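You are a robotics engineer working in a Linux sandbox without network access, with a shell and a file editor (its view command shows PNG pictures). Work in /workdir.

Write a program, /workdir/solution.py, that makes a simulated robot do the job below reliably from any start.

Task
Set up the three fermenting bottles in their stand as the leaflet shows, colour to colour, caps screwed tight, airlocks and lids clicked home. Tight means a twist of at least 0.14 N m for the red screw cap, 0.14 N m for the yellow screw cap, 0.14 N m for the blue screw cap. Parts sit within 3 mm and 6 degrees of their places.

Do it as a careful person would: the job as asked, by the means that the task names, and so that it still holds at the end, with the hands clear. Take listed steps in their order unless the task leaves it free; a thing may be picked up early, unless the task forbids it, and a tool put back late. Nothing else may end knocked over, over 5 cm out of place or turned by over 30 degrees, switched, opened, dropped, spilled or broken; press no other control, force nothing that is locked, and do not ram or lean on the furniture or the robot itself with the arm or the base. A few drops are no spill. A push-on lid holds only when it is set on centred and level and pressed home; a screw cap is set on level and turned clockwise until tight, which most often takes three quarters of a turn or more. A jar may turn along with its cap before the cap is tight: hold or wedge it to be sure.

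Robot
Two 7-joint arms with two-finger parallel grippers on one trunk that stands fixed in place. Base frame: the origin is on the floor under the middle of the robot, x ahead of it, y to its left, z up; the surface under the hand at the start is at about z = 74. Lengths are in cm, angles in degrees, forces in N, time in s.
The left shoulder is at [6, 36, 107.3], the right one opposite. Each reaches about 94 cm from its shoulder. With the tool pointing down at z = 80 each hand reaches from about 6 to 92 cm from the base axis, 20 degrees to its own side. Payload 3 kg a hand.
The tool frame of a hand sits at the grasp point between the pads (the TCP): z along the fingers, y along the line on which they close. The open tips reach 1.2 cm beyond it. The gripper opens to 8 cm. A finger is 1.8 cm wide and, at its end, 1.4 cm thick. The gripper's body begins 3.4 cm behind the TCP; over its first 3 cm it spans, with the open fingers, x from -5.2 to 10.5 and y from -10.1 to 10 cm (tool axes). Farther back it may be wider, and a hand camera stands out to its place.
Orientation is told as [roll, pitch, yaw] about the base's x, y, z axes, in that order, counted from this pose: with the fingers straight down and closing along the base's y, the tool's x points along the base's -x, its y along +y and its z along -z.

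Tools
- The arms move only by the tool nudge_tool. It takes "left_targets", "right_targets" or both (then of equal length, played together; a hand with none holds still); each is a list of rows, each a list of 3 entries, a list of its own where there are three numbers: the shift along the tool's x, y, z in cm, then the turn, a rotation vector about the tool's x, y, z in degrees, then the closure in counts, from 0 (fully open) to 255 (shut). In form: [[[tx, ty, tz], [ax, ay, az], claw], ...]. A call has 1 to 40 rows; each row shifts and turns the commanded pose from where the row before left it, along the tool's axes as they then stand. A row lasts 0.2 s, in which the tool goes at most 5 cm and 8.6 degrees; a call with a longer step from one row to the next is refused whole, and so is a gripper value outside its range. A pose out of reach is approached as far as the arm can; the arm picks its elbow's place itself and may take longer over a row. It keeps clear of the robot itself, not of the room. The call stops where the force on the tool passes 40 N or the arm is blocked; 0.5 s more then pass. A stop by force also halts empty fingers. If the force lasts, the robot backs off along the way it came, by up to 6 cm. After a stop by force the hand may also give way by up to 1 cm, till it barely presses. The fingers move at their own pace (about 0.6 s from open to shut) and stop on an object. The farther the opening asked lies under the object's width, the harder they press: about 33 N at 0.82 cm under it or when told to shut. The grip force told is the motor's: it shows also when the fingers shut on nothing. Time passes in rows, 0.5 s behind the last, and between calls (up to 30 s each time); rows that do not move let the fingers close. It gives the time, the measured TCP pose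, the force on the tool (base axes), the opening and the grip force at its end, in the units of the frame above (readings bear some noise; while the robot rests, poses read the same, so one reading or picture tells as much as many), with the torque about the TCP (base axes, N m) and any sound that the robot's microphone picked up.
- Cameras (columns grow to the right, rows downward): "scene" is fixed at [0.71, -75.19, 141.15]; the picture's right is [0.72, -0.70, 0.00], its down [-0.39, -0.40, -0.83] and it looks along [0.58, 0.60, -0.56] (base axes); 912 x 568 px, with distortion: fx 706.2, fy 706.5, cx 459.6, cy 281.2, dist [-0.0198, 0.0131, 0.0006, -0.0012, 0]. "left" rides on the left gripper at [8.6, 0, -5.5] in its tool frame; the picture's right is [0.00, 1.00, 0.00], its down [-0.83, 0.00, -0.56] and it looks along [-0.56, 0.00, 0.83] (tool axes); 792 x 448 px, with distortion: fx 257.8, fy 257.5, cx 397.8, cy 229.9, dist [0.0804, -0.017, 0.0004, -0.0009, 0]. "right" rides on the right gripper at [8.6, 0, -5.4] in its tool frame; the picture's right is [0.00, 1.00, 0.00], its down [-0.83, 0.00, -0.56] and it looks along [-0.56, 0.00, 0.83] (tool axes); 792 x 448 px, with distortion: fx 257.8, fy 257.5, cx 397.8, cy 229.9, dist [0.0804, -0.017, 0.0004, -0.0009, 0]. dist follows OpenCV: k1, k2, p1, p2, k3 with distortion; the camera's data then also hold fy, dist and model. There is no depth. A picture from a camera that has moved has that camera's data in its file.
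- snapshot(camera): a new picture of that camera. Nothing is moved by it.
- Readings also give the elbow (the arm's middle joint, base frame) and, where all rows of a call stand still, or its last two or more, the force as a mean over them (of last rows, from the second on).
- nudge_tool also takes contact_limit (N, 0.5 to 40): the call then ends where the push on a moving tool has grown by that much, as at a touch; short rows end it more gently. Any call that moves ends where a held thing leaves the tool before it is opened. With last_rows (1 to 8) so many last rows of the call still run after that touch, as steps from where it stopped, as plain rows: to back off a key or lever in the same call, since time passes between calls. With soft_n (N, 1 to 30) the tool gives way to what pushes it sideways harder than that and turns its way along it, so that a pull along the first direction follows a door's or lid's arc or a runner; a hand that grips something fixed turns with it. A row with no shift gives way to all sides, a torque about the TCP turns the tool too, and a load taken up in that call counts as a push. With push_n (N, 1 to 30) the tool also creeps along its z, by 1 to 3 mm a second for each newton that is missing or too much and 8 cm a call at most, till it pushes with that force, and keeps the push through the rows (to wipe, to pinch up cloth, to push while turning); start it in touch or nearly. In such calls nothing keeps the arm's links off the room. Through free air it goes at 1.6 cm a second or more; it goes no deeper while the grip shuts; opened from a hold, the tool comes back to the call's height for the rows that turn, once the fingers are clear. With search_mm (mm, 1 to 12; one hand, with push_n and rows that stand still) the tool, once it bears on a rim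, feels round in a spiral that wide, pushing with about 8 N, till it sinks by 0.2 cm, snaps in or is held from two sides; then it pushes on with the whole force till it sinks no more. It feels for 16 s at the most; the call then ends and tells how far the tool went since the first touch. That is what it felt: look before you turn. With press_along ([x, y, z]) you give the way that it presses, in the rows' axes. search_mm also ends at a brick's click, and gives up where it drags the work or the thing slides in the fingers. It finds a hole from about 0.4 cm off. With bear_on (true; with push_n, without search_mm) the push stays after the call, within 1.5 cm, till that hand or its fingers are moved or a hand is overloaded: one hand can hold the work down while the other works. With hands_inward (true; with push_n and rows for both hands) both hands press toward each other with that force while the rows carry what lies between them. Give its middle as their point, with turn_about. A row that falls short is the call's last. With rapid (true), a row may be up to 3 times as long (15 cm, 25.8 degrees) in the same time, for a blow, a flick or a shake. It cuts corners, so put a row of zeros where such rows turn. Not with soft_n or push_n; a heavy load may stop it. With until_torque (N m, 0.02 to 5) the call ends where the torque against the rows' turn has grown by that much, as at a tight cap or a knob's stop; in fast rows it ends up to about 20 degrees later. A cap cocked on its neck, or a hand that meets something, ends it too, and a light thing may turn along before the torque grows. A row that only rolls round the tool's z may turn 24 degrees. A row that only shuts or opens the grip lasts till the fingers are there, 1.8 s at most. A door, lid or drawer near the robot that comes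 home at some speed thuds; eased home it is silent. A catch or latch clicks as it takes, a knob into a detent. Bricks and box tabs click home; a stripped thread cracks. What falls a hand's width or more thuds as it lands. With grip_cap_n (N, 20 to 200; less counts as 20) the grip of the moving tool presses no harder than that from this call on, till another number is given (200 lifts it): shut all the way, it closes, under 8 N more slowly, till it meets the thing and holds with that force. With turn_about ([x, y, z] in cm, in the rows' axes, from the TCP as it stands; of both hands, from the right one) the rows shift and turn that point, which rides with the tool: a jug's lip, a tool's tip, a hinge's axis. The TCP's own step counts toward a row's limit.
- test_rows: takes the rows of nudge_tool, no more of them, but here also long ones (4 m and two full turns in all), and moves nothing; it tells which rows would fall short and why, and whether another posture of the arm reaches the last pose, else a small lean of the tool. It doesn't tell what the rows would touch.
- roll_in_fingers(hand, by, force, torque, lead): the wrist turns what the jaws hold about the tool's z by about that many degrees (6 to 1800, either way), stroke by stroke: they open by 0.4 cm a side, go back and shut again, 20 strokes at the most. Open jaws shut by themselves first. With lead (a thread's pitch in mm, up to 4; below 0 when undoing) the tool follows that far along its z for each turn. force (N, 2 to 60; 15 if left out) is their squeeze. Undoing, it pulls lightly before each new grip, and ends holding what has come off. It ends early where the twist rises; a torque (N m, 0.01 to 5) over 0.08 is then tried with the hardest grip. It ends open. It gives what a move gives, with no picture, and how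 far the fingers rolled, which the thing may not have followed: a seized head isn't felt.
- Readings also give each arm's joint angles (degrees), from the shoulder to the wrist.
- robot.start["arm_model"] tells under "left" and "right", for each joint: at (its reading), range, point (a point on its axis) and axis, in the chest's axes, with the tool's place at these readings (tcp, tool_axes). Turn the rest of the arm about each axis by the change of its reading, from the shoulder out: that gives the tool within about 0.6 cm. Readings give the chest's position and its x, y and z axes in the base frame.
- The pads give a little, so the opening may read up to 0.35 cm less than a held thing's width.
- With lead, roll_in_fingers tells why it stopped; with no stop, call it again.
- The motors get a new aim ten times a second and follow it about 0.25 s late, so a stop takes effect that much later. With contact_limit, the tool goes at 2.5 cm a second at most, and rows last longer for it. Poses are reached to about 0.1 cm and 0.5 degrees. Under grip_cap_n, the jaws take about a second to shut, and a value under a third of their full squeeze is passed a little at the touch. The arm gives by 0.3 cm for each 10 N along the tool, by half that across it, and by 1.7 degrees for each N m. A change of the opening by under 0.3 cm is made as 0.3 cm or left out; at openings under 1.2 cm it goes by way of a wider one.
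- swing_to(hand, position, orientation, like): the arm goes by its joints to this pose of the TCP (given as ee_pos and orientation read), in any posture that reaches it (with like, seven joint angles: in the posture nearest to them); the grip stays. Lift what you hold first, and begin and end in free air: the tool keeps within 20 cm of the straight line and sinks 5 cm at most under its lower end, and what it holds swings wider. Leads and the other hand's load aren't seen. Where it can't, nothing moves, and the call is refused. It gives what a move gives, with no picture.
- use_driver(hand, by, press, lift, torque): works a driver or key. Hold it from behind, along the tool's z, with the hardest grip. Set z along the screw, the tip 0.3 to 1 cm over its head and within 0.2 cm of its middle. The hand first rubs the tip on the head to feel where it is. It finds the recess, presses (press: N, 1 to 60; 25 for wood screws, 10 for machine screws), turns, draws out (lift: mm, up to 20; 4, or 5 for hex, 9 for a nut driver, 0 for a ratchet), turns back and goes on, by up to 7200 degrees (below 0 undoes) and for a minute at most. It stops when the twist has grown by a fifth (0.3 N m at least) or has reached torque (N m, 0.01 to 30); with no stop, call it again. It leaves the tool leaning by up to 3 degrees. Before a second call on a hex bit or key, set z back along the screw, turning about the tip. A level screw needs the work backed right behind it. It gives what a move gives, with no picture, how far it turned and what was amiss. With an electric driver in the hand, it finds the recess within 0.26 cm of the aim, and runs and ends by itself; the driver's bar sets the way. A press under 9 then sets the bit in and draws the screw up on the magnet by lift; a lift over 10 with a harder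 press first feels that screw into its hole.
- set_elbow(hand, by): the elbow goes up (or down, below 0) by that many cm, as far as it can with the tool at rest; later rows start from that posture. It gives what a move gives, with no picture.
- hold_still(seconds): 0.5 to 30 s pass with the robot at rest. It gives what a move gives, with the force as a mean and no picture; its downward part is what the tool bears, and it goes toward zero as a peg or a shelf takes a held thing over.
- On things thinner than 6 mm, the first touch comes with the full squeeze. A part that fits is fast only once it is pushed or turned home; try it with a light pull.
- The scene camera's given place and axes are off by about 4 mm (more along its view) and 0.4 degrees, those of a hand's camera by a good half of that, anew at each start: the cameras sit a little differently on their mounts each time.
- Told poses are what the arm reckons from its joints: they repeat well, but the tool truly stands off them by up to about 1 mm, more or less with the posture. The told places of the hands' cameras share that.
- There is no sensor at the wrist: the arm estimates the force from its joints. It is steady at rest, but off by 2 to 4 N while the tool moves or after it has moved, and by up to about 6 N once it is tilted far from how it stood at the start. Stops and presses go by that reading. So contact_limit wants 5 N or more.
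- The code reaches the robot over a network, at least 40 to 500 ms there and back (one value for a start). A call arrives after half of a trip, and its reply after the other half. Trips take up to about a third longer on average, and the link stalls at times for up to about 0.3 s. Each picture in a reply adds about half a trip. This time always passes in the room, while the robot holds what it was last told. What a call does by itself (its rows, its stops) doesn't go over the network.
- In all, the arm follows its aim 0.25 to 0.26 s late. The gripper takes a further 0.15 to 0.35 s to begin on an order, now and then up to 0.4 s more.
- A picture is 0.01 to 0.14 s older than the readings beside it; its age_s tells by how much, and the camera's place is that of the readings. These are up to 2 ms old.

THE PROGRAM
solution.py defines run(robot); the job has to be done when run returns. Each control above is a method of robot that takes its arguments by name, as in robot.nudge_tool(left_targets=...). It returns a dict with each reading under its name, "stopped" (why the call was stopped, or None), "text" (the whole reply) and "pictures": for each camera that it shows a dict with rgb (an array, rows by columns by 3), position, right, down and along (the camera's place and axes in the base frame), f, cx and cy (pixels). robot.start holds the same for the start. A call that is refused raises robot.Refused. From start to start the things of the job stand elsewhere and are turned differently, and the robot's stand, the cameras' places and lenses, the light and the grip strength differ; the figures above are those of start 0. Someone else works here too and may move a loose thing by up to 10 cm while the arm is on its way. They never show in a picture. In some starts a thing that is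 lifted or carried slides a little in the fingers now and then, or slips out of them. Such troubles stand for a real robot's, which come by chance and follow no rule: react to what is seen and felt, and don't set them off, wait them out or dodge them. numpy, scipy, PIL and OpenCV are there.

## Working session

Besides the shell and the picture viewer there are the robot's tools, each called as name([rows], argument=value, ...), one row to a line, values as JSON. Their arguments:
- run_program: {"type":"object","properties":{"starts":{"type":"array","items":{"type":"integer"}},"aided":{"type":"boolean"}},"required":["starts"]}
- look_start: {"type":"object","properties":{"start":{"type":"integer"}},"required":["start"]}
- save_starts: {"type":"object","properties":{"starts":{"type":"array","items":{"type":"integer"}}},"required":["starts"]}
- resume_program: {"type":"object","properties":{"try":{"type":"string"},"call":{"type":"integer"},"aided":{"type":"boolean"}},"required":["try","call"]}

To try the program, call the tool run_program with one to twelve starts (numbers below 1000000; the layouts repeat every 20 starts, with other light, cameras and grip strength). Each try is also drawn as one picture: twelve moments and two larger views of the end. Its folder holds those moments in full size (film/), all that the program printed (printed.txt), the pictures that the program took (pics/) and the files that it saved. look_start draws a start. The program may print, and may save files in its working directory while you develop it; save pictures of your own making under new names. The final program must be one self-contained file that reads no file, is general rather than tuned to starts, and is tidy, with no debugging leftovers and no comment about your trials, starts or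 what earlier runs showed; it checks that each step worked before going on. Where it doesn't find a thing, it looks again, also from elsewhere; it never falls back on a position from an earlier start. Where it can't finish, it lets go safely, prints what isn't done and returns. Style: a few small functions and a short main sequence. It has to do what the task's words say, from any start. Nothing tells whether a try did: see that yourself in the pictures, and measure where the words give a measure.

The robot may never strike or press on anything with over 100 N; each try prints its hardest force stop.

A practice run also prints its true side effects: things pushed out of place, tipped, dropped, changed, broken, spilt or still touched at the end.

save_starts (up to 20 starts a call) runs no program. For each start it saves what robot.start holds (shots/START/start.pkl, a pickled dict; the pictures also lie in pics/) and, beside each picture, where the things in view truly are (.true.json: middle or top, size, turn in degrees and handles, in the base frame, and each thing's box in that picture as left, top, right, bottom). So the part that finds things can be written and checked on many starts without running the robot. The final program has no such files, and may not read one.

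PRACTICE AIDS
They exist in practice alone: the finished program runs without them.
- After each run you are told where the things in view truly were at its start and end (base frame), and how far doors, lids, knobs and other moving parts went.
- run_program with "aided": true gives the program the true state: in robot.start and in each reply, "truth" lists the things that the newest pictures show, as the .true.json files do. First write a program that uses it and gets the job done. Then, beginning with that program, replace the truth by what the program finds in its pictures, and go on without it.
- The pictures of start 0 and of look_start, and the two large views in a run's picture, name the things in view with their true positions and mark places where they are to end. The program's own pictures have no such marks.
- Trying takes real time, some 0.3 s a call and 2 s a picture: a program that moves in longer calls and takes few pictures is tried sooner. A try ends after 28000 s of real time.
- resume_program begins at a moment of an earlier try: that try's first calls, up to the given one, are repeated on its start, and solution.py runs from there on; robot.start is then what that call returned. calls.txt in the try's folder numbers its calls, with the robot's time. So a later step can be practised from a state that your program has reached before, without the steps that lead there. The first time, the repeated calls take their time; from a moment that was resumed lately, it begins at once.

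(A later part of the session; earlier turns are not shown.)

```bash
cd /workdir && cat src/g_job.py
```

```text
# ---------------------------------------------------------------- looking round

OUTLOOKS = {"left": [(40, 34), (47, 6), (64, 10), (56, 40)], "right": [(43, -24), (59, -22), (64, -52), (50, -56)]}
CLOSE = (8, 6, 4, 3, 2, 2)  # pixels within which edges are sought in a close view, round by round


def rest_pose(arm):
    return np.array([38, 50 * arm.sign, 110, 0, 0, 0.0])


def travel(arm, world, goal):
    """Takes the hand to a pose, fast only where there is plenty of room."""
    if abs(goal - arm.aim).max() > 1:
        obstacles = world.obstacles()
        way = next((w for w in routes(arm, obstacles, goal)[:8] if arm.can_follow(w)), None)
        if way is None:
            arm.shunned.append(goal)
            raise Failed(f"the {arm.side} arm finds no way")
        for pose in way:
            roomy = clearance(obstacles, trail([arm.aim, pose], 2.5, 12), arm.balls()).min() > 4.5
            arm.go(pose, pace=FAST if roomy and pose[2] > arm.aim[2] - 3 else SLOW)


def park(arms, world, but=None):
    for arm in arms:
        if arm is not but:
            travel(arm, world, rest_pose(arm))


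def tour(arms, shift):
    """Pictures of the whole table from high above it, taken from the rest poses and back."""
    views = []
    for arm in arms:
        for x, y in OUTLOOKS[arm.side]:
            arm.go(np.array([x - abs(shift), y + shift, 110, 0, 15, 0]), pace=FAST)
            views.append(arm.look())
        arm.go(rest_pose(arm), pace=FAST)
    return views


def calibrate(arm, stand, leaflet):
    """Finds the camera's fix from views round the stand; returns the stand as this arm sees it."""
    place, views = np.array([min(stand.top[0] - 2, leaflet[:, 0].min() - 10), stand.top[1], 0]), []
    outward = azimuth(place - arm.shoulder)
    poses = [np.array([*place[:2], z, 0, pitch, outward - arm.sign * yaw])
             for yaw, pitch, z in [(0, -25, 97), (-90, 0, 94), (0, 0, 94), (90, 0, 94), (180, 0, 94), (90, 25, 95)]]
    arm.go(raised(poses[0], 10), pace=FAST)
    for pose in poses:
        if arm.can_follow([pose]):
            arm.go(pose, pace=FAST)
            views.append(arm.look())
    arm.go(raised(arm.aim, 10), rest_pose(arm), pace=FAST)
    return stand.refined(views, [1, 1, 0.05, 1e-3, 1e-3, 3] + [0.2] * 6, (14, 12, 10, *CLOSE))


def survey(arms):
    """Finds the stand, the parts and the obstacles, and brings both arms to agree on where they are."""
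    for arm in arms:
        arm.go(raised(arm.aim, 110 - arm.aim[2]), rest_pose(arm), pace=FAST)
    for shift in (0, 6, -6):
        views = tour(arms, shift)
        if stand := find_stand(views):
            break
    else:
        raise Failed("the stand is not to be seen")
    leaflet, _ = backdrop(views, stand)
    seen = [calibrate(arm, stand, leaflet) for arm in arms]
    stand = Stand(np.append(np.mean([s.top[:2] for s in seen], 0), TABLE + STAND_SIZE[2]), seen[0].yaw)
    for arm, own in zip(arms, seen):
        arm.camera.offset = stand.top - own.top
        arm.aim = arm.pose
    world = World(stand, *backdrop(views, stand))
    world.find_parts(views)
    world.find_clutter(views)
    world.find_spots()
    note_world(arms, world, seen)  # DBG
    return world


def on_table(view, part):
    """A loose part as a close view shows it."""
    guesses = [replace(part, axis=turn(a * UP) @ part.axis) for a in (range(-30, 31, 10) if part.lying else [0])]
    rough = max((match(view, guess, 1.5) for guess in guesses), key=lambda p: p.score)
    fine = refine([view], [rough], [0.2, 0.2, 1e-3, 1e-3, 1e-3, 5 if part.lying else 1e-3], CLOSE[2:])
    note_fit("loose", part, rough, fine)  # DBG
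    if rough.score < 0.5:
        raise Failed(f"the {part} is not where it was")
    return fine


def in_fingers(view, pose, held):
    """The held part as a view shows it; it may have slid or swung between the pads."""
    part, axes, fits = in_room(pose, held), frame(pose).T, []
    for x, z, swing in grid(*[[0, -0.4, 0.4, -0.8, 0.8]] * 2, [0, -12, 12]).reshape(-1, 3):
        about = turn(swing * axes[1])
        guess = replace(part, centre=pose[:3] + about @ (part.centre - pose[:3]) + [x, 0, z] @ axes, axis=about @ part.axis)
        fit = refine([view], [guess], [0.2, 0.05, 0.2, 0.5, 5 if swing else 0.5, 0.5], (7, 5, 3, 2), axes)
        fits.append((fit.score - 0.1 * np.linalg.norm(fit.centre - part.centre) - 0.08 * bool(swing), fit))
    return max(fits, key=lambda f: f[0])[1]


def seat_in_view(view, world, kind, colour, hider):
    """A part's seat as a close view shows it, by the stack under it or, while that is mere glass, by the stand."""
    seat, stack, spread = world.seat(kind, colour), world.stacks[colour][:STEPS.index(kind)], [0.25, 0.25, 0.15] + [0.01] * 3
    if len(stack) > 1:
        fit = refine([view], stack[:4], spread, CLOSE, hiders=[hider, *stack[4:]])
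        shift = fit.centre - stack[:4][-1].centre
    else:
        fit = world.stand.refined([view], spread, CLOSE, [hider, *sum(world.stacks.values(), [])])
        shift = fit.top - world.stand.top
    log("SEAT", round(fit.score, 2), shift)  # DBG
    return replace(seat, centre=seat.centre + shift * (fit.score > 0.4))


def height_over_seat(view, world, kind, colour, expected):
    """How far over its seat a view shows a part that has been put there."""
    seat = seat_in_view(view, world, kind, colour, world.seat(kind, colour))
    part, hiders = replace(seat, centre=seat.centre + expected * UP), world.stacks[colour] * (kind == "bell")
    fit = max((refine([view], [part], [0.08, 0.08, 0.3, 1, 1, 1], r, hiders=hiders) for r in (CLOSE, CLOSE[3:])), key=lambda p: p.score)
    log("SITS", part, round(fit.score, 2), round(match(view, part, 0.3).score, 2), fit.centre - part.centre, err(seat))  # DBG
    if fit.score + match(view, part, 0.3).score < 1.05 or abs(fit.centre[2] - part.centre[2]) > 0.35:
        raise Failed(f"the {part} is not on its seat")
    return fit.centre[2] - seat.centre[2]


# ---------------------------------------------------------------- doing

# How far over its seat a part first meets what takes it, and how far over it a light push leaves it.
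ENTRY = {"bottle": 2.0, "ring": 2.9, "cap": 1.5, "airlock": 1.8, "bell": 3.0, "lid": 1.7}
RESTS = {"bottle": 0.0, "ring": 0.0, "cap": 0.42, "airlock": 0.15, "bell": 0.3, "lid": 0.3}
CLICKS = ("airlock", "lid")
NUDGES = [(0, 0), (0, 0), (0.2, 0), (-0.2, 0), (0, 0.2), (0, -0.2)]
TIGHT, CAP_PUSH = 0.14, 26.0  # N m, N


def pick(arm, world, part, grasp):
    """Takes a loose part off the table."""
    width, seen = span(in_tool(grasp, part)), part
    arm.grip(width + PLAY)
    travel(arm, world, raised(grasp, HOVER))
    while True:
        last, seen = seen, on_table(arm.look(), seen)
        if apart(seen.centre, part.centre) > 2:
            raise Failed(f"the {part} is being moved")
        swung = (azimuth(seen.axis) - azimuth(last.axis) + 180) % 360 - 180 if part.lying else 0
        grasp = grasps(seen, grasp[4], [grasp[5] + swung])[0]
        arm.go(raised(grasp, HOVER - 1))
        if apart(seen.centre, last.centre) < 0.6 or last is not part:
            break
    if arm.lower(grasp) > 0.3:
        arm.shunned.append(grasp)
        raise Failed(f"something is in the way of the {part}")
    arm.grip(0)
    if abs(arm.read("opening") - width) > 0.4:
        raise Failed(f"the fingers missed the {part}")
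    arm.held = in_tool(arm.pose, seen)
    arm.held.centre[1] = 0
    world.loose.remove(part)
    note_held("picked", arm)  # DBG
    arm.go(raised(arm.aim, HOVER))


def put_aside(arms, arm, world):
    pose = reachable(arm, ways_to_put_aside(arms, arm, world))
    if pose is None:
        raise Failed(f"there is no room for the {arm.held}")
    travel(arm, world, raised(pose, 2.5))
    arm.lower(raised(pose, -0.3))
    world.loose.append(in_room(pose, arm.held))
    arm.release(span(arm.held) + PLAY)
    arm.go(raised(arm.aim, HOVER))


def shift(arms, world, part):
    """Moves a part from where it is hard to mount to where that is easy."""
    for _, arm, picks in ways_to_grasp(arms, world, part)[:6]:
        park(arms, world, but=arm)
        if (grasp := reachable(arm, picks)) is not None:
            log("SHIFT", part, part.centre, arm.side, grasp, picks[0][0])  # DBG
            pick(arm, world, part, grasp)
            return put_aside(arms, arm, world)
    raise Failed(f"no hand gets at the {part}")


def make_room(arms, world):
    """Moves the parts that the bottles would hem in."""
    for part in [p for p in world.loose if p.kind != "bottle"]:
        later = world.ahead(part.kind)
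        if cheapest(plans(arms, later, part, world.stack_for(part))) > AWKWARD:
            if cheapest(ways_to_grasp(arms, world, part)) + 1 < cheapest(ways_to_grasp(arms, later, part)):
                shift(arms, world, part)


def fetch(arms, world, seat, colour, limit):
    """Picks up the part for a seat, if it can be mounted in one go at less than that cost; returns the arm that has it."""
    options = [(*plan, part) for part in world.loose_for(seat) for plan in plans(arms, world, part, colour)]
    for cost, arm, picks, puts, part in sorted((o for o in options if o[0] < limit), key=lambda o: o[0]):
        park(arms, world, but=arm)
        if (grasp := reachable(arm, picks)) is not None and reachable(arm, puts) is not None:
            log("FETCH", part, part.centre, arm.side, grasp, round(cost, 2))  # DBG
            pick(arm, world, part, grasp)
            return arm


def aligned(arm, world, colour, yaw):
    """The pose that brings the held part onto its seat, from one view of both."""
    note_held("hover", arm, world.seat(arm.held.kind, colour))  # DBG
    view = arm.look()
    part = in_fingers(view, arm.pose, arm.held)
    log("HELD", round(part.score, 2), in_tool(arm.pose, part).centre - arm.held.centre, round(upright_pitch(in_tool(arm.pose, part)) - upright_pitch(arm.held), 1), err(part))  # DBG
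    if part.score < 0.5:
        raise Failed(f"the {part} has shifted too far in the fingers")
    arm.held = in_tool(arm.pose, part)
    return settings(arm.held, seat_in_view(view, world, part.kind, colour, part).centre, upright_pitch(arm.held), [yaw])[0]


def insert(arm, world, colour, pose):
    """Lowers the held part onto its seat; where it lands on a rim, lifts it, looks again and tries a little aside."""
    kind = arm.held.kind
    for nudge in NUDGES:
        arm.go(raised(pose, ENTRY[kind] + 2))
        pose = aligned(arm, world, colour, pose[5])
        pose[:3] += nudge @ heading(pose[5] + np.array([0, 90]))
        arm.go(raised(pose, ENTRY[kind] + 0.6))
        arm.heard = ""
        if arm.lower(raised(pose, RESTS[kind] - 0.4)) < 0.8:
            return
    raise Failed(f"the {arm.held} does not go in")


def press_home(arm):
    """Presses down, harder and harder, until there is a click."""
    lowest = arm.pose[2] - 1.2
    while "snap" not in arm.heard:
        if arm.read("wrist_force")[2] > 31 or arm.pose[2] < lowest or arm.move(raised(arm.aim, -0.2), CREEP):
            if "snap" not in arm.heard:
                raise Failed(f"the {arm.held} did not click")


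def mount(arms, world, kind, colour):
    """Fetches a part, puts it on its seat and checks that it is there."""
    seat = world.seat(kind, colour)
    if len(world.stacks[colour]) > STEPS.index(kind):
        return
    arm = fetch(arms, world, seat, colour, AWKWARD)
    if arm is None:
        shift(arms, world, world.loose_for(seat)[0])
        arm = fetch(arms, world, seat, colour, TOO_DEAR)
    pose = arm and reachable(arm, ways_to_seat(arm, world.obstacles(world.stacks[colour]), arm.held, seat))
    if pose is None:
        raise Failed(f"no hand gets the {seat} to its seat")
    travel(arm, world, raised(pose, ENTRY[kind] + 2))
    insert(arm, world, colour, pose)
    if kind in CLICKS:
        press_home(arm)
    note_held("in", arm, seat)  # DBG
    arm.release(span(arm.held) + ROOMY)
    arm.go(raised(arm.aim, HOVER))
    note_held("after", arm, seat)  # DBG
    height_over_seat(arm.look(), world, kind, colour, RESTS[kind] * (kind == "cap"))
    world.stacks[colour].append(seat)


def stroke(arm, start, length):
    """Grips the cap, bears down so that its bottle stays put, and turns; returns the mean twist."""
    arm.go(start, pace=(1.2, 8))
    arm.grip(0)
    if abs(arm.read("opening") - WIDTH["cap"]) > 0.4:
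        raise Failed("the fingers missed the cap")
    arm.press(CAP_PUSH)
    arm.press(CAP_PUSH)
    twists = []
    for _ in range(6):
        arm.press(CAP_PUSH, length / 6)
        twists.append(arm.read("ft_torque")[2])
        note_turn(arm, STATE["cap"])  # DBG
    if arm.pose[2] < start[2] - 1:
        raise Failed("the fingers slid off the cap")
    arm.release(WIDTH["cap"] + ROOMY)
    return np.mean(twists)


def tighten(arms, world, colour):
    """Screws a cap down by two turns or more, until a whole stroke takes enough more twist than the free-running first."""
    cap = world.stacks[colour][-1]
    arm, length, start = max(((a, *longest_stroke(a, world, cap)) for a in arms), key=lambda o: o[1] + 0.5 * o[0].aim[0])
    log("TIGHTEN", colour, arm.side, length, start); STATE["cap"] = cap  # DBG
    if length < 45:
        raise Failed(f"no hand has room to turn the {cap}")
    park(arms, world, but=arm)
    arm.grip(WIDTH["cap"] + ROOMY)
    travel(arm, world, raised(start, HOVER))
    note_held("cap", arm, cap)  # DBG
    start[:3] += seat_in_view(arm.look(), world, "cap", colour, replace(cap, centre=cap.centre + RESTS["cap"] * UP)).centre - cap.centre
    arm.go(raised(start, 3))
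    if arm.lower(start) > 0.3:
        arm.shunned.append(start)
        raise Failed(f"something is in the way of the {cap}")
    twists = [stroke(arm, start, length) for _ in range(int(np.ceil(720 / length)))]
    while twists[-1] - twists[0] < TIGHT and len(twists) * length < 1400:
        twists.append(stroke(arm, start, length))
    arm.go(raised(arm.aim, HOVER))
    note_held("tight", arm, cap)  # DBG
    if height_over_seat(arm.look(), world, "cap", colour, 0) > 0.18:
        raise Failed(f"the {cap} is not screwed down")
    print(f"the {cap} is down, with a twist of {twists[-1] - twists[0]:.2f} N m")
    log("TWISTS", np.array(twists))  # DBG


def recover(arms, world, attempt):
    """Backs off after a step has failed, empties the hands and looks the table over again."""
    for arm in sorted(arms, key=lambda a: a.held is not None):
        if arm.held is None and arm.aim[2] < 100:
            arm.release(max(arm.read("opening") + PLAY, 3))
        if arm.aim[2] < 100:
            arm.go(raised(arm.aim, HOVER))
        arm.look()  # DBG
        if arm.held:
            put_aside(arms, arm, world)
        travel(arm, world, rest_pose(arm))
        arm.grip(8)
    world.find_parts(tour(arms, (0, 5, -5)[attempt % 3]), fallen=True)
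    note_loose(world)  # DBG


def persist(step, arms, world, *what):
    """Tries a step until it works, recovering after each failure; tells whether it did."""
    for attempt in range(4):
        try:
            step(arms, world, *what)
            return True
        except Failed as trouble:
            print(f"{trouble}; looking again")
            log("FAILED", trouble)  # DBG
        for _ in range(3):
            try:
                recover(arms, world, attempt)
                break
            except Failed as trouble:
                print(f"{trouble}; backing off")
                log("FAILED2", trouble)  # DBG
    return False


def run(robot):
    robot = Spy(robot)  # DBG
    arms, undone = [Arm(robot, side) for side in ("left", "right")], {}
    try:
        world = survey(arms)
        persist(make_room, arms, world)
        for kind in STEPS:
            for colour in (c for c in COLOURS if c not in undone):
                if not persist(mount, arms, world, kind, colour) or kind == "cap" and not persist(tighten, arms, world, colour):
                    undone[colour] = kind
        park(arms, world)
    except Failed as trouble:
        print("not done:", trouble)
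    finally:  # DBG
        dump()  # DBG
    for colour, kind in undone.items():
        print(f"not done: the {colour} bottle from its {kind} on")
```

```bash
cd /workdir && cat dev/ik.py; echo ------; cat dev/cl2.py; echo ------; cat dev/debug.py; echo ------; cat dev/build.py; echo -----; cat dev/mock.py; echo ----; cat dev/sv.py; echo ----; cat dev/lib.py; echo; cat dev/t9.py
```

```text
def linkage(shoulder, poses):
    axes = frame(poses); z = axes[..., 2]
    flange = poses[..., :3] - 20.7 * z - shoulder
    u = unit(np.cross(z, np.cross(flange * [1, 1, 0] - 30 * UP, z)))
    for _ in range(4):
        wrist = flange - 8.8 * u
        reach, out = np.linalg.norm(wrist, axis=-1), unit(wrist * [1, 1, 0])
        slope = (np.arccos(np.clip((reach ** 2 + 476) / (78.6 * reach), -1, 1)) - np.arcsin(wrist[..., 2] / reach) + 0.21)[..., None]
        f = np.cos(slope) * out - np.sin(slope) * UP
        u = unit(np.cross(z, np.cross(f, z)))
    side = np.cross(UP, out); down = np.cross(side, f)
    j5 = np.degrees(np.arctan2((z * side).sum(-1), (z * down).sum(-1)))
    j6 = np.degrees(np.arccos(np.clip((f * z).sum(-1), -1, 1)))
    j7 = np.degrees(np.arctan2(-(u * axes[..., 1]).sum(-1), -(u * axes[..., 0]).sum(-1)))
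    return reach, j5, j6, j7, wrist + shoulder, f
------
from sv import *
def overhead(views,images,height=0.0):
    plan=FLOOR_PLAN+height*UP
    shown=np.array([v.shows(plan) for v in views])
    return (shown*[v.sample(i,plan) for v,i in zip(views,images)]).sum(0)/np.maximum(shown.sum(0),1)
def find_rack(views,h=3.0):
    light=overhead(views,[v.rgb[...,0] for v in views],h)
    around=abs(np.hypot(*np.ogrid[-3:4,-3:4])-2.7)<0.6
    dots=1-(light+0.02)/(ndimage.minimum_filter(light,footprint=around)+0.02)
    spots=np.argwhere(dots>0.1)
    a,b=spots[cKDTree(spots).query_pairs(13/CELL,output_type='ndarray').T]
    scores=np.sum([dots[tuple(p.T)] for p in (a,b,(a+b)//2)],0)*(np.linalg.norm(a-b,axis=1)>11.5/CELL)/3
    i=scores.argmax(); A,B=FLOOR_PLAN[tuple(a[i])],FLOOR_PLAN[tuple(b[i])]
    far=np.linalg.norm((a+b)/2-(a[i]+b[i])/2,axis=1)>4
    return Stand((A+B)/2+h*UP,azimuth(B-A),scores[i]),max([0,*scores[far]]),len(spots),np.linalg.norm(A-B)
for s in SETS:
    views,w,truth,W=survey_set(s); t=time.time()
    r,second,n,d=find_rack(views)
    print(s,r.top,round(r.yaw),'%.2f %.2f'%(r.score,second),n,round(d,1),'rel leaflet',(r.top-w.leaflet[0])[:2],[round(find_rack(views,h)[0].score,2) for h in (2,2.5,3.5)],'%.1f'%(time.time()-t),flush=True)
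------


import pickle, time
np.set_printoptions(precision=2, suppress=True, linewidth=250)
LOG = open('log.txt', 'w'); KEPT = []; STATE = dict(truth=[], tag=None, time=0)
NAMES = {'bottle': 'brew bottle', 'ring': 'neck ring', 'cap': 'screw cap', 'airlock': 'airlock', 'lid': 'vented lid'}
def log(*a): print(*a, file=LOG, flush=True)
class Spy:
    def __init__(s, robot): s.robot = robot; s.start = robot.start; s.Refused = robot.Refused; s.n = 0
    def __getattr__(s, name):
        def call(**k):
            r = getattr(s.robot, name)(**k); s.n += 1; STATE['n'] = s.n
            if 'truth' in r: STATE['truth'] = r['truth']
            STATE['time'] = r.get('time_s', STATE['time']); return r
        return call
def true_of(part):
    name = 'airlock bell' if part.kind == 'bell' else f'{part.colour} {NAMES[part.kind]}'
    T = [t for t in STATE['truth'] if t['name'] == name]
    return min(T, key=lambda t: np.linalg.norm(t['centre'] - part.centre), default=None)
def err(part):
    t = true_of(part)
    return '?' if t is None else f"true-est {t['centre'] - part.centre} tilt {t['tilt']} yaw {t['yaw']}"
def show(arm, pose, options):
    r = arm.reply
    extra = {k: v for k, v in r.items() if not k.startswith(('left', 'right', 'chest', 'stop')) and k not in ('text', 'truth', 'pictures', 'time_s')}
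    log(f"   #{STATE['n']} {r['time_s']} {arm.side[0]}", arm.pose, 'miss', (arm.pose - pose)[:3], 'F', arm.read('wrist_force'), 'w', arm.read('opening'), ''.join(k[0] for k in options), (r['stopped'] or '')[:150], extra or '', err(in_room(arm.pose, arm.held)) if arm.held else '')
def keep(arm, picture, fingers):
    KEPT.append(dict(lens={k: v for k, v in picture.items() if k != 'rgb'}, side=arm.side, fix=arm.camera.fix.copy(), offset=arm.camera.offset.copy(), white=arm.camera.white, fingers=fingers, pose=arm.pose, n=STATE['n'], held=arm.held and dict(vars(arm.held)), tag=STATE['tag'], truth=STATE['truth']))
    STATE['tag'] = None
    log('   picture', len(KEPT) - 1)
def note_fit(tag, part, rough, fine):
    KEPT[-1]['tag'] = (tag, dict(vars(part)))
    log('FIT', part, 'moved', fine.centre - part.centre, 'scores', round(rough.score, 2), round(fine.score, 2), 'fine-rough', fine.centre - rough.centre, 'az', azimuth(part.axis).round(), azimuth(fine.axis).round(), err(fine))
def note_held(tag, arm, seat=None):
    STATE['tag'] = (tag, seat and dict(vars(seat)))
    log(tag.upper(), arm.held or '', err(in_room(arm.pose, arm.held)) if arm.held else '', ('seat ' + err(seat)) if seat else '')
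def note_turn(arm, cap, turned=0):
    c, b = true_of(cap), true_of(replace(cap, kind='bottle'))
    log('TURN', cap.colour, turned, 'z', arm.pose[2].round(2), 'F', arm.read('wrist_force'), 'tz', arm.read('ft_torque')[2], *((b['yaw'], (c['yaw'] - b['yaw']) % 360, c['centre'], c['tilt']) if c and b else ()))
def note_loose(world):
    log('LOOSE', [(str(p), p.centre.round(1).tolist(), p.lying, round(p.score, 2)) for p in world.loose])
def note_world(arms, world, seen):
    log('WORLD', world.stand, [round(s.score, 2) for s in seen], [(a.camera.fix, a.camera.offset) for a in arms], world.leaflet.ravel(), world.wall[:, 0], len(world.loose), 'cpu', time.process_time())
    note_loose(world)
    STATE['world'] = dict(stand=(world.stand.top, world.stand.yaw), leaflet=world.leaflet, wall=world.wall, clutter=world.clutter, loose=[(p.kind, p.colour, p.centre, p.axis) for p in world.loose], cams={a.side: (a.camera.fix, a.camera.offset) for a in arms})
def dump():
    log('END', STATE['time'], 'cpu', time.process_time())
    pickle.dump(dict(kept=KEPT, world=STATE.get('world')), open('data.pkl', 'wb'))

def note_test(arm, poses, answer):
    if f"{arm.side} hand would fall short" in answer: log("   test", arm.side, poses[-1], str(answer[f"{arm.side} hand would fall short"])[:130])
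------
import sys,os
text=''.join(open('/workdir/src/'+f).read() for f in sorted(os.listdir('/workdir/src')) if f.endswith('.py'))
if 'final' in sys.argv: text=''.join(l for l in text.splitlines(True) if not l.rstrip().endswith('# DBG'))
else: text+=open('/workdir/dev/debug.py').read()
for a in sys.argv[1:]:
    if a.endswith('.py'): text+='\n'+open(a).read()
open('/workdir/solution.py','w').write(text); compile(text,'s','exec'); print(len(text.splitlines()),'lines')
-----
# dry run of the job logic: ideal kinematics, perception patched
import os,sys,pickle,time
os.makedirs('/tmp/mock',exist_ok=True); os.chdir('/tmp/mock')
exec(''.join(open('/workdir/src/'+f).read() for f in sorted(os.listdir('/workdir/src')) if f.endswith('.py'))+open('/workdir/dev/debug.py').read())
class Mock:
    Refused=RuntimeError
    def __init__(s,l):
        s.start=pickle.load(open(f'/workdir/shots/{l}/start.pkl','rb')); s.t=0; s.calls=0; s.pics=0; s.tests=0
        s.p={a:np.array(s.start[a+'_ee_pos'],float) for a in('left','right')}
        s.R={a:frame(np.array([0,0,0,*s.start[a+'_orientation']],float)) for a in s.p}
        s.w={a:8.0 for a in s.p}; s.j={a:s.start[a+'_joint angles'][6] for a in s.p}; s.yaw={a:0.0 for a in s.p}
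    def reply(s):
        r=dict(stopped=None,time_s=round(s.t,1))
        for a,arm in zip(s.p,ARMS):
            e=Rotation.from_matrix(s.R[a]*[-1,1,-1]).as_euler('xyz',degrees=True)
            r.update({a+'_ee_pos':s.p[a].copy(),a+'_orientation':e,a+'_opening':s.w[a],a+'_wrist_force':[0,0,26 if STATE.get('stroke') else 0],a+'_ft_torque':[0,0,STATE.get('tz',0)],
              a+'_joint angles':[0]*6+[(s.yaw[a]-azimuth(s.p[a]-arm.shoulder))*arm.sign]})
        return r
    def nudge_tool(s,left_targets=None,right_targets=None,contact_limit=None):
        a='left' if left_targets else 'right'; rows=left_targets or right_targets; assert len(rows)<=40; s.calls+=1
        for t,r,c in rows:
            assert np.linalg.norm(t)<=5 and np.linalg.norm(r)<=8.6,(t,r); assert 0<=c<=255
            s.p[a]=s.p[a]+s.R[a]@t; s.R[a]=s.R[a]@turn(r); s.t+=0.2
            y=Rotation.from_matrix(s.R[a]*[-1,1,-1]).as_euler('xyz',degrees=True)[2]; s.yaw[a]+=(y-s.yaw[a]+180)%360-180
            s.w[a]=STATE['width'] if c==255 else 8*(1-c/255)
        s.t+=0.8
        r=s.reply()
        if contact_limit: r['heard']='snap'
        return r
    def test_rows(s,**k): s.tests+=1; assert len(list(k.values())[0])<=40; return {}
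    def snapshot(s,camera): s.pics+=1; return dict(pictures={camera:s.start['pictures'][camera]})
ARMS=[]
def survey(arms):
    ARMS[:]=arms
    d=pickle.load(open(f'/tmp/v{L}.pkl','rb')); w=World(Stand(*d['stand']),d['leaflet'],d['wall'])
    w.loose=[Part(*p) for p in d['loose']]; w.find_spots()
    global relief
    relief=lambda v:d['tops'][d['tops'][:,2]<83]
    w.find_clutter(None)
    for arm in arms: arm.go(raised(arm.aim, 110 - arm.aim[2]), rest_pose(arm), pace=FAST)
    return w
_match,_refine,_pick,_stroke,_mount,_if=match,refine,pick,stroke,mount,in_fingers
REAL='real' in sys.argv
def match(view,part,slack):
    if REAL: _match(view,part,slack)
    return replace(part,score=1.0)
def refine(views,parts,*a,**k):
    if REAL: _refine(views,parts,*a,**k)
    return replace(parts[-1],score=1.0)
if not REAL: Stand.refined=lambda s,*a,**k:replace(s,score=1.0)
def pick(arm,world,part,grasp): STATE['width']=span(in_tool(grasp,part)); return _pick(arm,world,part,grasp)
def stroke(arm,start,length):
    STATE['width']=3.6; STATE['stroke']=1; r=_stroke(arm,start,length); STATE['tz']=STATE.get('tz',0)+0.1; STATE['stroke']=0; OUT.append(f'[{length:.0f}]') if length<170 else 0; return r
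def recover(arms,world,attempt):
    for a in arms: a.held=None
_log=log
def log(*a):
    _log(*a)
    if a[0]=='SHIFT': OUT.append(f'SHIFT {a[1]} {a[2][:2].round()} p{a[4][4]:.0f} {a[5]:.1f};')
    if a[0]=='FETCH' and a[5]>2.8: OUT.append(f'{a[1]} {a[2][:2].round()} p{a[4][4]:.0f} {a[5]};')
    if a[0]=='FAILED': OUT.append(f'FAILED {a[1]};')
_print=print
def print(*a,**k):
    if 'file' in k or 'is down' not in a[0] and 'again' not in a[0]: _print(*a,**k)
for L in [int(a) for a in sys.argv[1:] if a.isdigit()]:
    OUT=[]; m=Mock(L); t0=time.process_time(); KEPT.clear(); run(m)
    _print(L,'time',round(m.t),'calls',m.calls,'tests',m.tests,'pics',m.pics,'cpu',round(time.process_time()-t0),' '.join(OUT),flush=True)
----
# unified survey sets: views, world, truth
from k import *
import os
def survey_set(s):
    if s<40:
        data,truth=dataset(s); views,cams=mkviews(data); W=pickle.load(open(f'/tmp/v{s%20}.pkl','rb'))
        for a,c in cams.items(): c.fix,c.offset=W['cams'][a]
    else:
        run=sorted(glob.glob(f'/workdir/runs/0*_start{s}'))[0].split('/')[-1]
        D=load_kept(run); W=D['world']; views=[]; truth=[]
        for k in D['kept'][:8]:
            k=dict(k); k['fix'],k['offset']=W['cams'][k['side']]; k['fingers']=k['fingers']; views.append(view_of(k)); views[-1].arm=k['side']
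        for k in D['kept'][:20]:
            for t in k['truth']:
                if not any(u['name']==t['name'] and np.linalg.norm(np.subtract(u['centre'],t['centre']))<1 for u in truth): truth.append(t)
    return views,World(Stand(*W['stand']),W['leaflet'],W['wall']),truth,W
SETS=list(range(20,40))+[60,61,62,64,65,67,68,73,75,77]
if __name__=='__main__':
    rows=[]
    for s in SETS:
        views,w,truth,W=survey_set(s)
        B=[np.array(t['centre']) for t in truth if t['name']=='airlock bell']
        got=[p[2] for p in W['loose'] if p[0]=='bell']
        print(s,'leaflet',w.leaflet[:,1],w.leaflet[:,0].mean().round(),'stand',w.stand.top[:2].round(),len(B),[(b[:2].round().tolist(),bool(min([apart(b,g) for g in got]+[9])<1)) for b in B])
        if s in(65,67,61,73):
          for b in B:
            vs=sorted((v for v in views if v.shows(b)),key=lambda v:np.linalg.norm(v.eye-b))[:4]; row=[]
            for v in vs:
                c=v.project(b); row.append(cv2.resize(cv2.getRectSubPix(v.lens['rgb'],(56,56),tuple(map(float,c))),None,fx=3,fy=3,interpolation=cv2.INTER_CUBIC))
            row+= [row[0]*0]*(4-len(row)); rows.append(np.hstack(row))
    rows+=[rows[0]*0]*(len(rows)%2)
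    cv2.imwrite('/tmp/b.png',np.hstack([np.vstack(rows[:len(rows)//2]),np.vstack(rows[len(rows)//2:])])[:,:,::-1])
----
from data import *
import time
exec(''.join(l for f in sorted(__import__('os').listdir('/workdir/src')) if f.endswith('.py') for l in open('/workdir/src/'+f) if not l.rstrip().endswith('# DBG')))
NAMES={'bottle':'brew bottle','ring':'neck ring','cap':'screw cap','airlock':'airlock','lid':'vented lid'}
def mkviews(data,tag='survey',cams=None):
    cams=cams or {a:Camera([e for e in data if e['arm']==a][0]['pic']) for a in('left','right')}
    out=[]
    for e in data:
        if e['tag']==tag:
            b=hand_balls(8)[:10]; b[:,:3]=b[:,:3]@e['R'].T+e['p']
            out.append(View(e['pic'],cams[e['arm']],b)); out[-1].arm=e['arm']
    return out,cams
def world_of(s):
    data,truth=dataset(s); views,cams=mkviews(data); cal,_=mkviews(data,'cal',cams)
    w=World(); w.stand=find_stand(views); first=w.stand
    w.stand=replace(w.stand,top=np.append(w.stand.top[:2],77))
    sc=[]
    for i,a in enumerate(cams):
        st=w.stand.refined([v for v in cal if v.arm==a],[1,1,.3,1e-3,1e-3,3,.2,.2,.2,.2,.2,.2],(14,12,10,8,6,4,3,2,2)); sc.append(round(st.score,2))
        if i==0: w.stand=Stand(np.append(st.top[:2],77),st.yaw)
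        cams[a].offset=w.stand.top-st.top
    w.leaflet,w.wall=backdrop(views,w.stand)
    return w,views,truth,first,sc,cams

from lib import *
def ortho(views):
    P=grid(np.arange(100,25,-0.25),np.arange(55,-100,-0.25),[75.0])[:,:,0]
    best=np.full(P.shape[:2],1e9); out=np.zeros(P.shape,np.float32)
    for v in views:
        d=np.where(v.shows(P),apart(P,v.eye),1e9); m=d<best; out[m]=v.sample(v.rgb,P)[m]; best[m]=d[m]
    return (np.clip(out*1.5,0,1)*255).astype(np.uint8)[:,:,::-1].copy()
for s in map(int,sys.argv[1:]):
    data,truth=dataset(s); views,cams=mkviews(data); cal,_=mkviews(data,'cal',cams)
    st=find_stand(views); seen=[st.refined([v for v in cal if v.arm==a],[1,1,.05,1e-3,1e-3,3]+[.2]*6,(14,12,10,8,6,4,3,2,2)) for a in cams]
    st=Stand(np.append(np.mean([q.top[:2] for q in seen],0),77),seen[0].yaw)
    for a,q in zip(cams,seen): cams[a].offset=st.top-q.top
    w=World(st,*backdrop(views,st)); w.find_parts(views); w.find_clutter(views)
    d=dict(stand=(st.top,st.yaw),leaflet=w.leaflet,wall=w.wall,clutter=w.clutter,loose=[(p.kind,p.colour,p.centre,p.axis) for p in w.loose],ortho=ortho(views),tops=relief(views),cams={a:(c.fix,c.offset) for a,c in cams.items()})
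    pickle.dump(d,open(f'/tmp/v{s%20}.pkl','wb')); print(s,len(w.loose),flush=True)
```

View /workdir/start0/pics/000_scene.png

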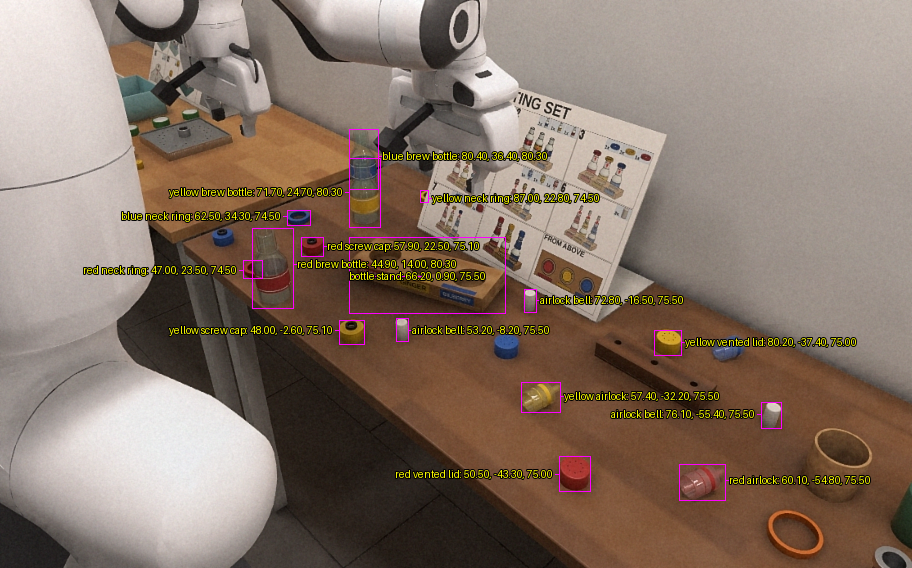

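```bash
cd /workdir && cat dev/k.py; echo -----; cat dev/k10.py; echo -----; cat dev/k8.py; echo ----; cat dev/cl3.py; echo ----; cat dev/x3.py; echo ----; cat dev/sv6.py; ls runs | tail -30; ls /tmp/v*.pkl | wc -l
```

```text
from lib import *
import glob
def load_kept(run):
    d=glob.glob(f'/workdir/runs/{run}*')[0]
    D=pickle.load(open(d+'/data.pkl','rb'))
    fs=[f for f in sorted(glob.glob(d+'/pics/*.png'),key=lambda f:int(f.split('/')[-1].split('_')[0])) if '/000_' not in f]
    for k,f in zip(D['kept'],fs): k['file']=f
    return D
class Cam: pass
def view_of(k):
    c=Cam(); c.white,c.fix,c.offset=k['white'],k['fix'].copy(),k['offset'].copy()
    pic=dict(k['lens'],rgb=cv2.imread(k['file'])[:,:,::-1].copy())
    return View(pic,c,k['fingers'])
NAMES = {'bottle': 'brew bottle', 'ring': 'neck ring', 'cap': 'screw cap', 'airlock': 'airlock', 'lid': 'vented lid'}
def true_part(k,kind,colour,near):
    name='airlock bell' if kind=='bell' else f'{colour} {NAMES[kind]}'
    T=[t for t in k['truth'] if t['name']==name]
    return min(T,key=lambda t:np.linalg.norm(t['centre']-near),default=None)
if __name__=='__main__':
    for run in sys.argv[1:]:
        D=load_kept(run)
        print(run,[(i,k['tag'][0],(k['held'] or k['tag'][1] or {}).get('kind')) for i,k in enumerate(D['kept']) if k['tag'] and k['tag'][0] in('hover',)])
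-----
from k import *
def log(*a): pass
for d in sorted(glob.glob('/workdir/runs/017*')):
    run=d.split('/')[-1]; D=load_kept(run); st=Stand(*D['world']['stand']); first=None
    for i,k in enumerate(D['kept']):
        t=[t for t in k['truth'] if t['name']=='bottle stand']
        if not t: continue
        t=t[0]; first=first or t
        if k['tag'] and k['tag'][0]=='tight':
            seat=Part(**k['tag'][1]); w=World(st)
            for c in COLOURS:
                for kind in STEPS[:2+(COLOURS.index(c)<=COLOURS.index(seat.colour))]: w.stacks[c].append(w.seat(kind,c))
            v=view_of(k); f=st.refined([v],[0.3,0.3,0.1,1e-3,1e-3,2],(12,10,*CLOSE),sum(w.stacks.values(),[]))
            out=[]
            for c in COLOURS:
                tc=true_part(k,'cap',c,seat.centre)
                if tc and tc['centre'][2]>85: out.append(f"{c[0]} old {apart(np.array(tc['centre']),st.at(HOLE[c])):.2f} new {(np.array(tc['centre'])-f.at(HOLE[c]))[:2]}")
            print(run[-2:],seat.colour[0],'moved',(np.array(t['centre'])-first['centre'])[:2],t['yaw']-first['yaw'],'fit %.2f'%f.score,f.top-st.top,'%.1f'%(f.yaw-st.yaw),*out)
-----
from k import *
def log(*a): pass
def hover_set(prefix):
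    out=[]
    for d in sorted(glob.glob(f'/workdir/runs/{prefix}*')):
        run=d.split('/')[-1]; D=load_kept(run); W=D['world']; st=Stand(*W['stand'])
        for i,k in enumerate(D['kept']):
            if k['tag'] and k['tag'][0]=='hover':
                seat=Part(**k['tag'][1]); held=Part(**k['held']); colour=min(COLOURS,key=lambda c:apart(st.at(HOLE[c]),seat.centre))
                w=World(st); n=STEPS.index(seat.kind)
                for c in COLOURS:
                    for kind in STEPS[:n+(COLOURS.index(c)<COLOURS.index(colour))]: w.stacks[c].append(w.seat(kind,c))
                under={'bottle':None,'ring':'bottle','cap':'bottle','airlock':'cap','bell':'airlock','lid':'airlock'}[seat.kind]
                tp=true_part(k,held.kind,colour,in_room(k['pose'],held).centre)
                if under: ts=true_part(k,under,colour,seat.centre); ts=ts and np.array(ts['centre'])+(SEAT[seat.kind]-SEAT[under])*UP
                else:
                    t=[t for t in k['truth'] if t['name']=='bottle stand']; ts=Stand(np.array(t[0]['centre']),st.yaw).at(HOLE[colour])+5.8*UP if t else None
                if tp and np.linalg.norm(tp['centre']-in_room(k['pose'],held).centre)>1.5: tp=None
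                out.append(dict(run=run,i=i,k=k,seat=seat,held=held,colour=colour,w=w,tp=tp and np.array(tp['centre']),ts=ts))
    return out
if __name__=='__main__':
    H=[h for h in hover_set(sys.argv[1]) if h['seat'].kind in sys.argv[2:] and h['tp'] is not None and h['ts'] is not None]
    for h in H:
        k=h['k']; v=view_of(k); p=in_fingers(v,k['pose'],h['held']); s=seat_in_view(v,h['w'],p.kind,h['colour'],p)
        e=(h['ts']-s.centre)-(h['tp']-p.centre); R=np.array([heading(k['pose'][5]),heading(k['pose'][5]+90),UP])
        print(h['run'][-2:],h['i'],h['colour'][0],p.kind,k['side'][0],'p%.0f'%k['pose'][4],'%.2f'%p.score,'held',R@(h['tp']-p.centre),'seat',R@(h['ts']-s.centre),'prior',R@(h['ts']-h['seat'].centre),'REL',R@e,'<<<' if np.hypot(*e[:2])>0.22 else '')
----
from sv import *
import inspect
src=open('/workdir/src/d_world.py').read(); src=src[src.index('def relief'):src.index('def skin')].replace(' & (points[:, 2] < TABLE + 9)',''); exec(src)
def ortho(views,P):
    best=np.full(P.shape[:2],1e9); out=np.zeros(P.shape,np.float32)
    for v in views:
        d=np.where(v.shows(P),apart(P,v.eye),1e9); m=d<best; out[m]=v.sample(v.rgb,P)[m]; best[m]=d[m]
    return (np.clip(out*1.3,0,1)*255).astype(np.uint8).copy()
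ims=[]
for s in map(int,sys.argv[1:]):
    views,w,truth,W=survey_set(s)
    tops=relief(views); tops=tops[w.open_table(tops)]
    x1,y1=100,70; c=0.26
    P=grid(np.arange(x1,25,-c),np.arange(y1,-100,-c),[75])[:,:,0]
    im=ortho(views,P)
    for p in tops: cv2.circle(im,(int((y1-p[1])/c),int((x1-p[0])/c)),1,(0,255,0) if p[2]<78.5 else (0,255,255) if p[2]<83 else (255,0,255) if p[2]<90 else (255,0,0),-1)
    cv2.putText(im,str(s),(5,20),0,0.7,(255,255,0),2); ims.append(im)
cv2.imwrite('/tmp/b.png',np.vstack([np.hstack(ims[i:i+2]) for i in range(0,len(ims),2)])[:,:,::-1])
----
def linkage(shoulder, poses):
    axes = frame(poses); z = axes[..., 2]
    flange = poses[..., :3] - 20.7 * z - shoulder
    u = unit(np.cross(z, np.cross(flange * [1, 1, 0] - 30 * UP, z)))
    for _ in range(4):
        wrist = flange - 8.8 * u
        reach, out = np.linalg.norm(wrist, axis=-1), unit(wrist * [1, 1, 0])
        slope = (np.arccos(np.clip((reach ** 2 + 476) / (78.6 * reach), -1, 1)) - np.arcsin(wrist[..., 2] / reach) + 0.21)[..., None]
        f = np.cos(slope) * out - np.sin(slope) * UP
        u = unit(np.cross(z, np.cross(f, z)))
    side = np.cross(UP, out); down = np.cross(side, f)
    j5 = np.degrees(np.arctan2((z * side).sum(-1), (z * down).sum(-1)))
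    j6 = np.degrees(np.arccos(np.clip((f * z).sum(-1), -1, 1)))
    j7 = np.degrees(np.arctan2(-(u * axes[..., 1]).sum(-1), -(u * axes[..., 0]).sum(-1)))
    return reach, j5, j6, j7, wrist + shoulder, f
def run(robot):
    robot = Spy(robot)
    arms = [Arm(robot, side) for side in ("left", "right")]
    homes = {a.side: a.read("joint angles") for a in arms}
    def rep(a, tag=''):
        m = linkage(a.shoulder, a.pose)
        print(tag, a.side[0], a.pose.round(), 'J', a.read("joint angles").round(), 'model', np.round(m[:4]), 'az', azimuth(m[4] - a.shoulder).round(), 'elbow', a.read('elbow').round())
    def go(a, *p):
        p = np.array(p, float); ok = a.can_follow([p])
        a.move(p, FAST); miss = np.abs(a.pose - p).max(); rep(a, f'{ok} miss {miss:.0f}'); a.aim = a.pose if miss > 1 else a.aim
    def reset(a):
        t = STATE['time']
        try:
            a.reply = robot.swing_to(hand=a.side, position=rest_pose(a)[:3].tolist(), orientation=[0, 0, 0], like=homes[a.side].tolist()); a.aim = a.pose; rep(a, f"swing {STATE['time']-t:.1f}")
        except robot.Refused as e: print('refused', e)
    for a in arms: rep(a); go(a, *rest_pose(a))
    l, r = arms
    for a in (r, l):
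        s = -a.sign
        for rnd in range(2):
            for p in [(60,-20,104,0,0,40),(63,8,104,0,0,80),(60,-50,104,0,0,-20),(50,-30,100,0,0,100),(55,-10,100,0,0,100),(55,-10,100,0,0,-100),(45,5,104,0,0,30),(58,-40,104,0,0,0)]:
                go(a, p[0], s*p[1], p[2], 0, p[4], s*p[5])
            go(a, *rest_pose(a))
        reset(a)
        for p0, p1 in [((0,12,20),(0,-78,0)), ((0,12,20),(0,-78,60)), ((0,12,20),(0,-78,-40)), ((0,-12,113),(0,78,180)), ((0,-12,113),(0,78,130)), ((0,-12,-60),(0,78,-120)), ((0,-12,0),(0,78,90)), ((0,12,100),(0,-78,100))]:
            go(a, 50, -38*s, 106, 0, p0[1], s*p0[2]); go(a, 50, -12*s, 106, 0, p1[1], s*p1[2]); go(a, 57, -12*s, 97, 0, p1[1], s*p1[2]); go(a, 50, -12*s, 106, 0, p1[1], s*p1[2])
            go(a, 50, -38*s, 106, 0, 0, 0); reset(a)
----
from k import *
def note_fit(*a): pass
for d in sorted(glob.glob('/workdir/runs/017*')):
    run=d.split('/')[-1]; D=load_kept(run); out=[]
    for i,k in enumerate(D['kept']):
        if k['tag'] and k['tag'][0]=='loose' and k['tag'][1]['kind']=='bell':
            p=Part(**k['tag'][1]); v=view_of(k); r=match(v,p,1.5); f=refine([v],[r],[0.2,0.2,1e-3,1e-3,1e-3,1e-3],CLOSE[2:]); t=true_part(k,'bell','',p.centre)
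            out.append(f"L{r.score:.2f}/{f.score:.2f} e{apart(f.centre,np.array(t['centre'])) if t else -1:.2f}")
        if k['tag'] and k['tag'][0]=='after' and k['tag'][1]['kind']=='bell':
            p=Part(**k['tag'][1]); v=view_of(k); out.append(f"A{match(v,p,0.3).score:.2f}")
        if k['tag'] and k['tag'][0]=='after' and k['tag'][1]['kind']=='airlock':
            p=Part(**k['tag'][1]); p=Part('bell','white',p.centre+1.8*UP,UP); v=view_of(k); out.append(f"none{match(v,p,0.3).score:.2f}")
    print(run[-2:],*out)
013_start27
013_start28
013_start29
014_start30
014_start31
014_start32
014_start33
014_start34
014_start35
014_start36
014_start37
014_start38
014_start39
015_start40
015_start47
015_start58
016_start40
017_start60
017_start61
017_start62
017_start64
017_start65
017_start67
017_start68
017_start73
017_start75
017_start77
018_start61
019_start61
020_start0
20
```

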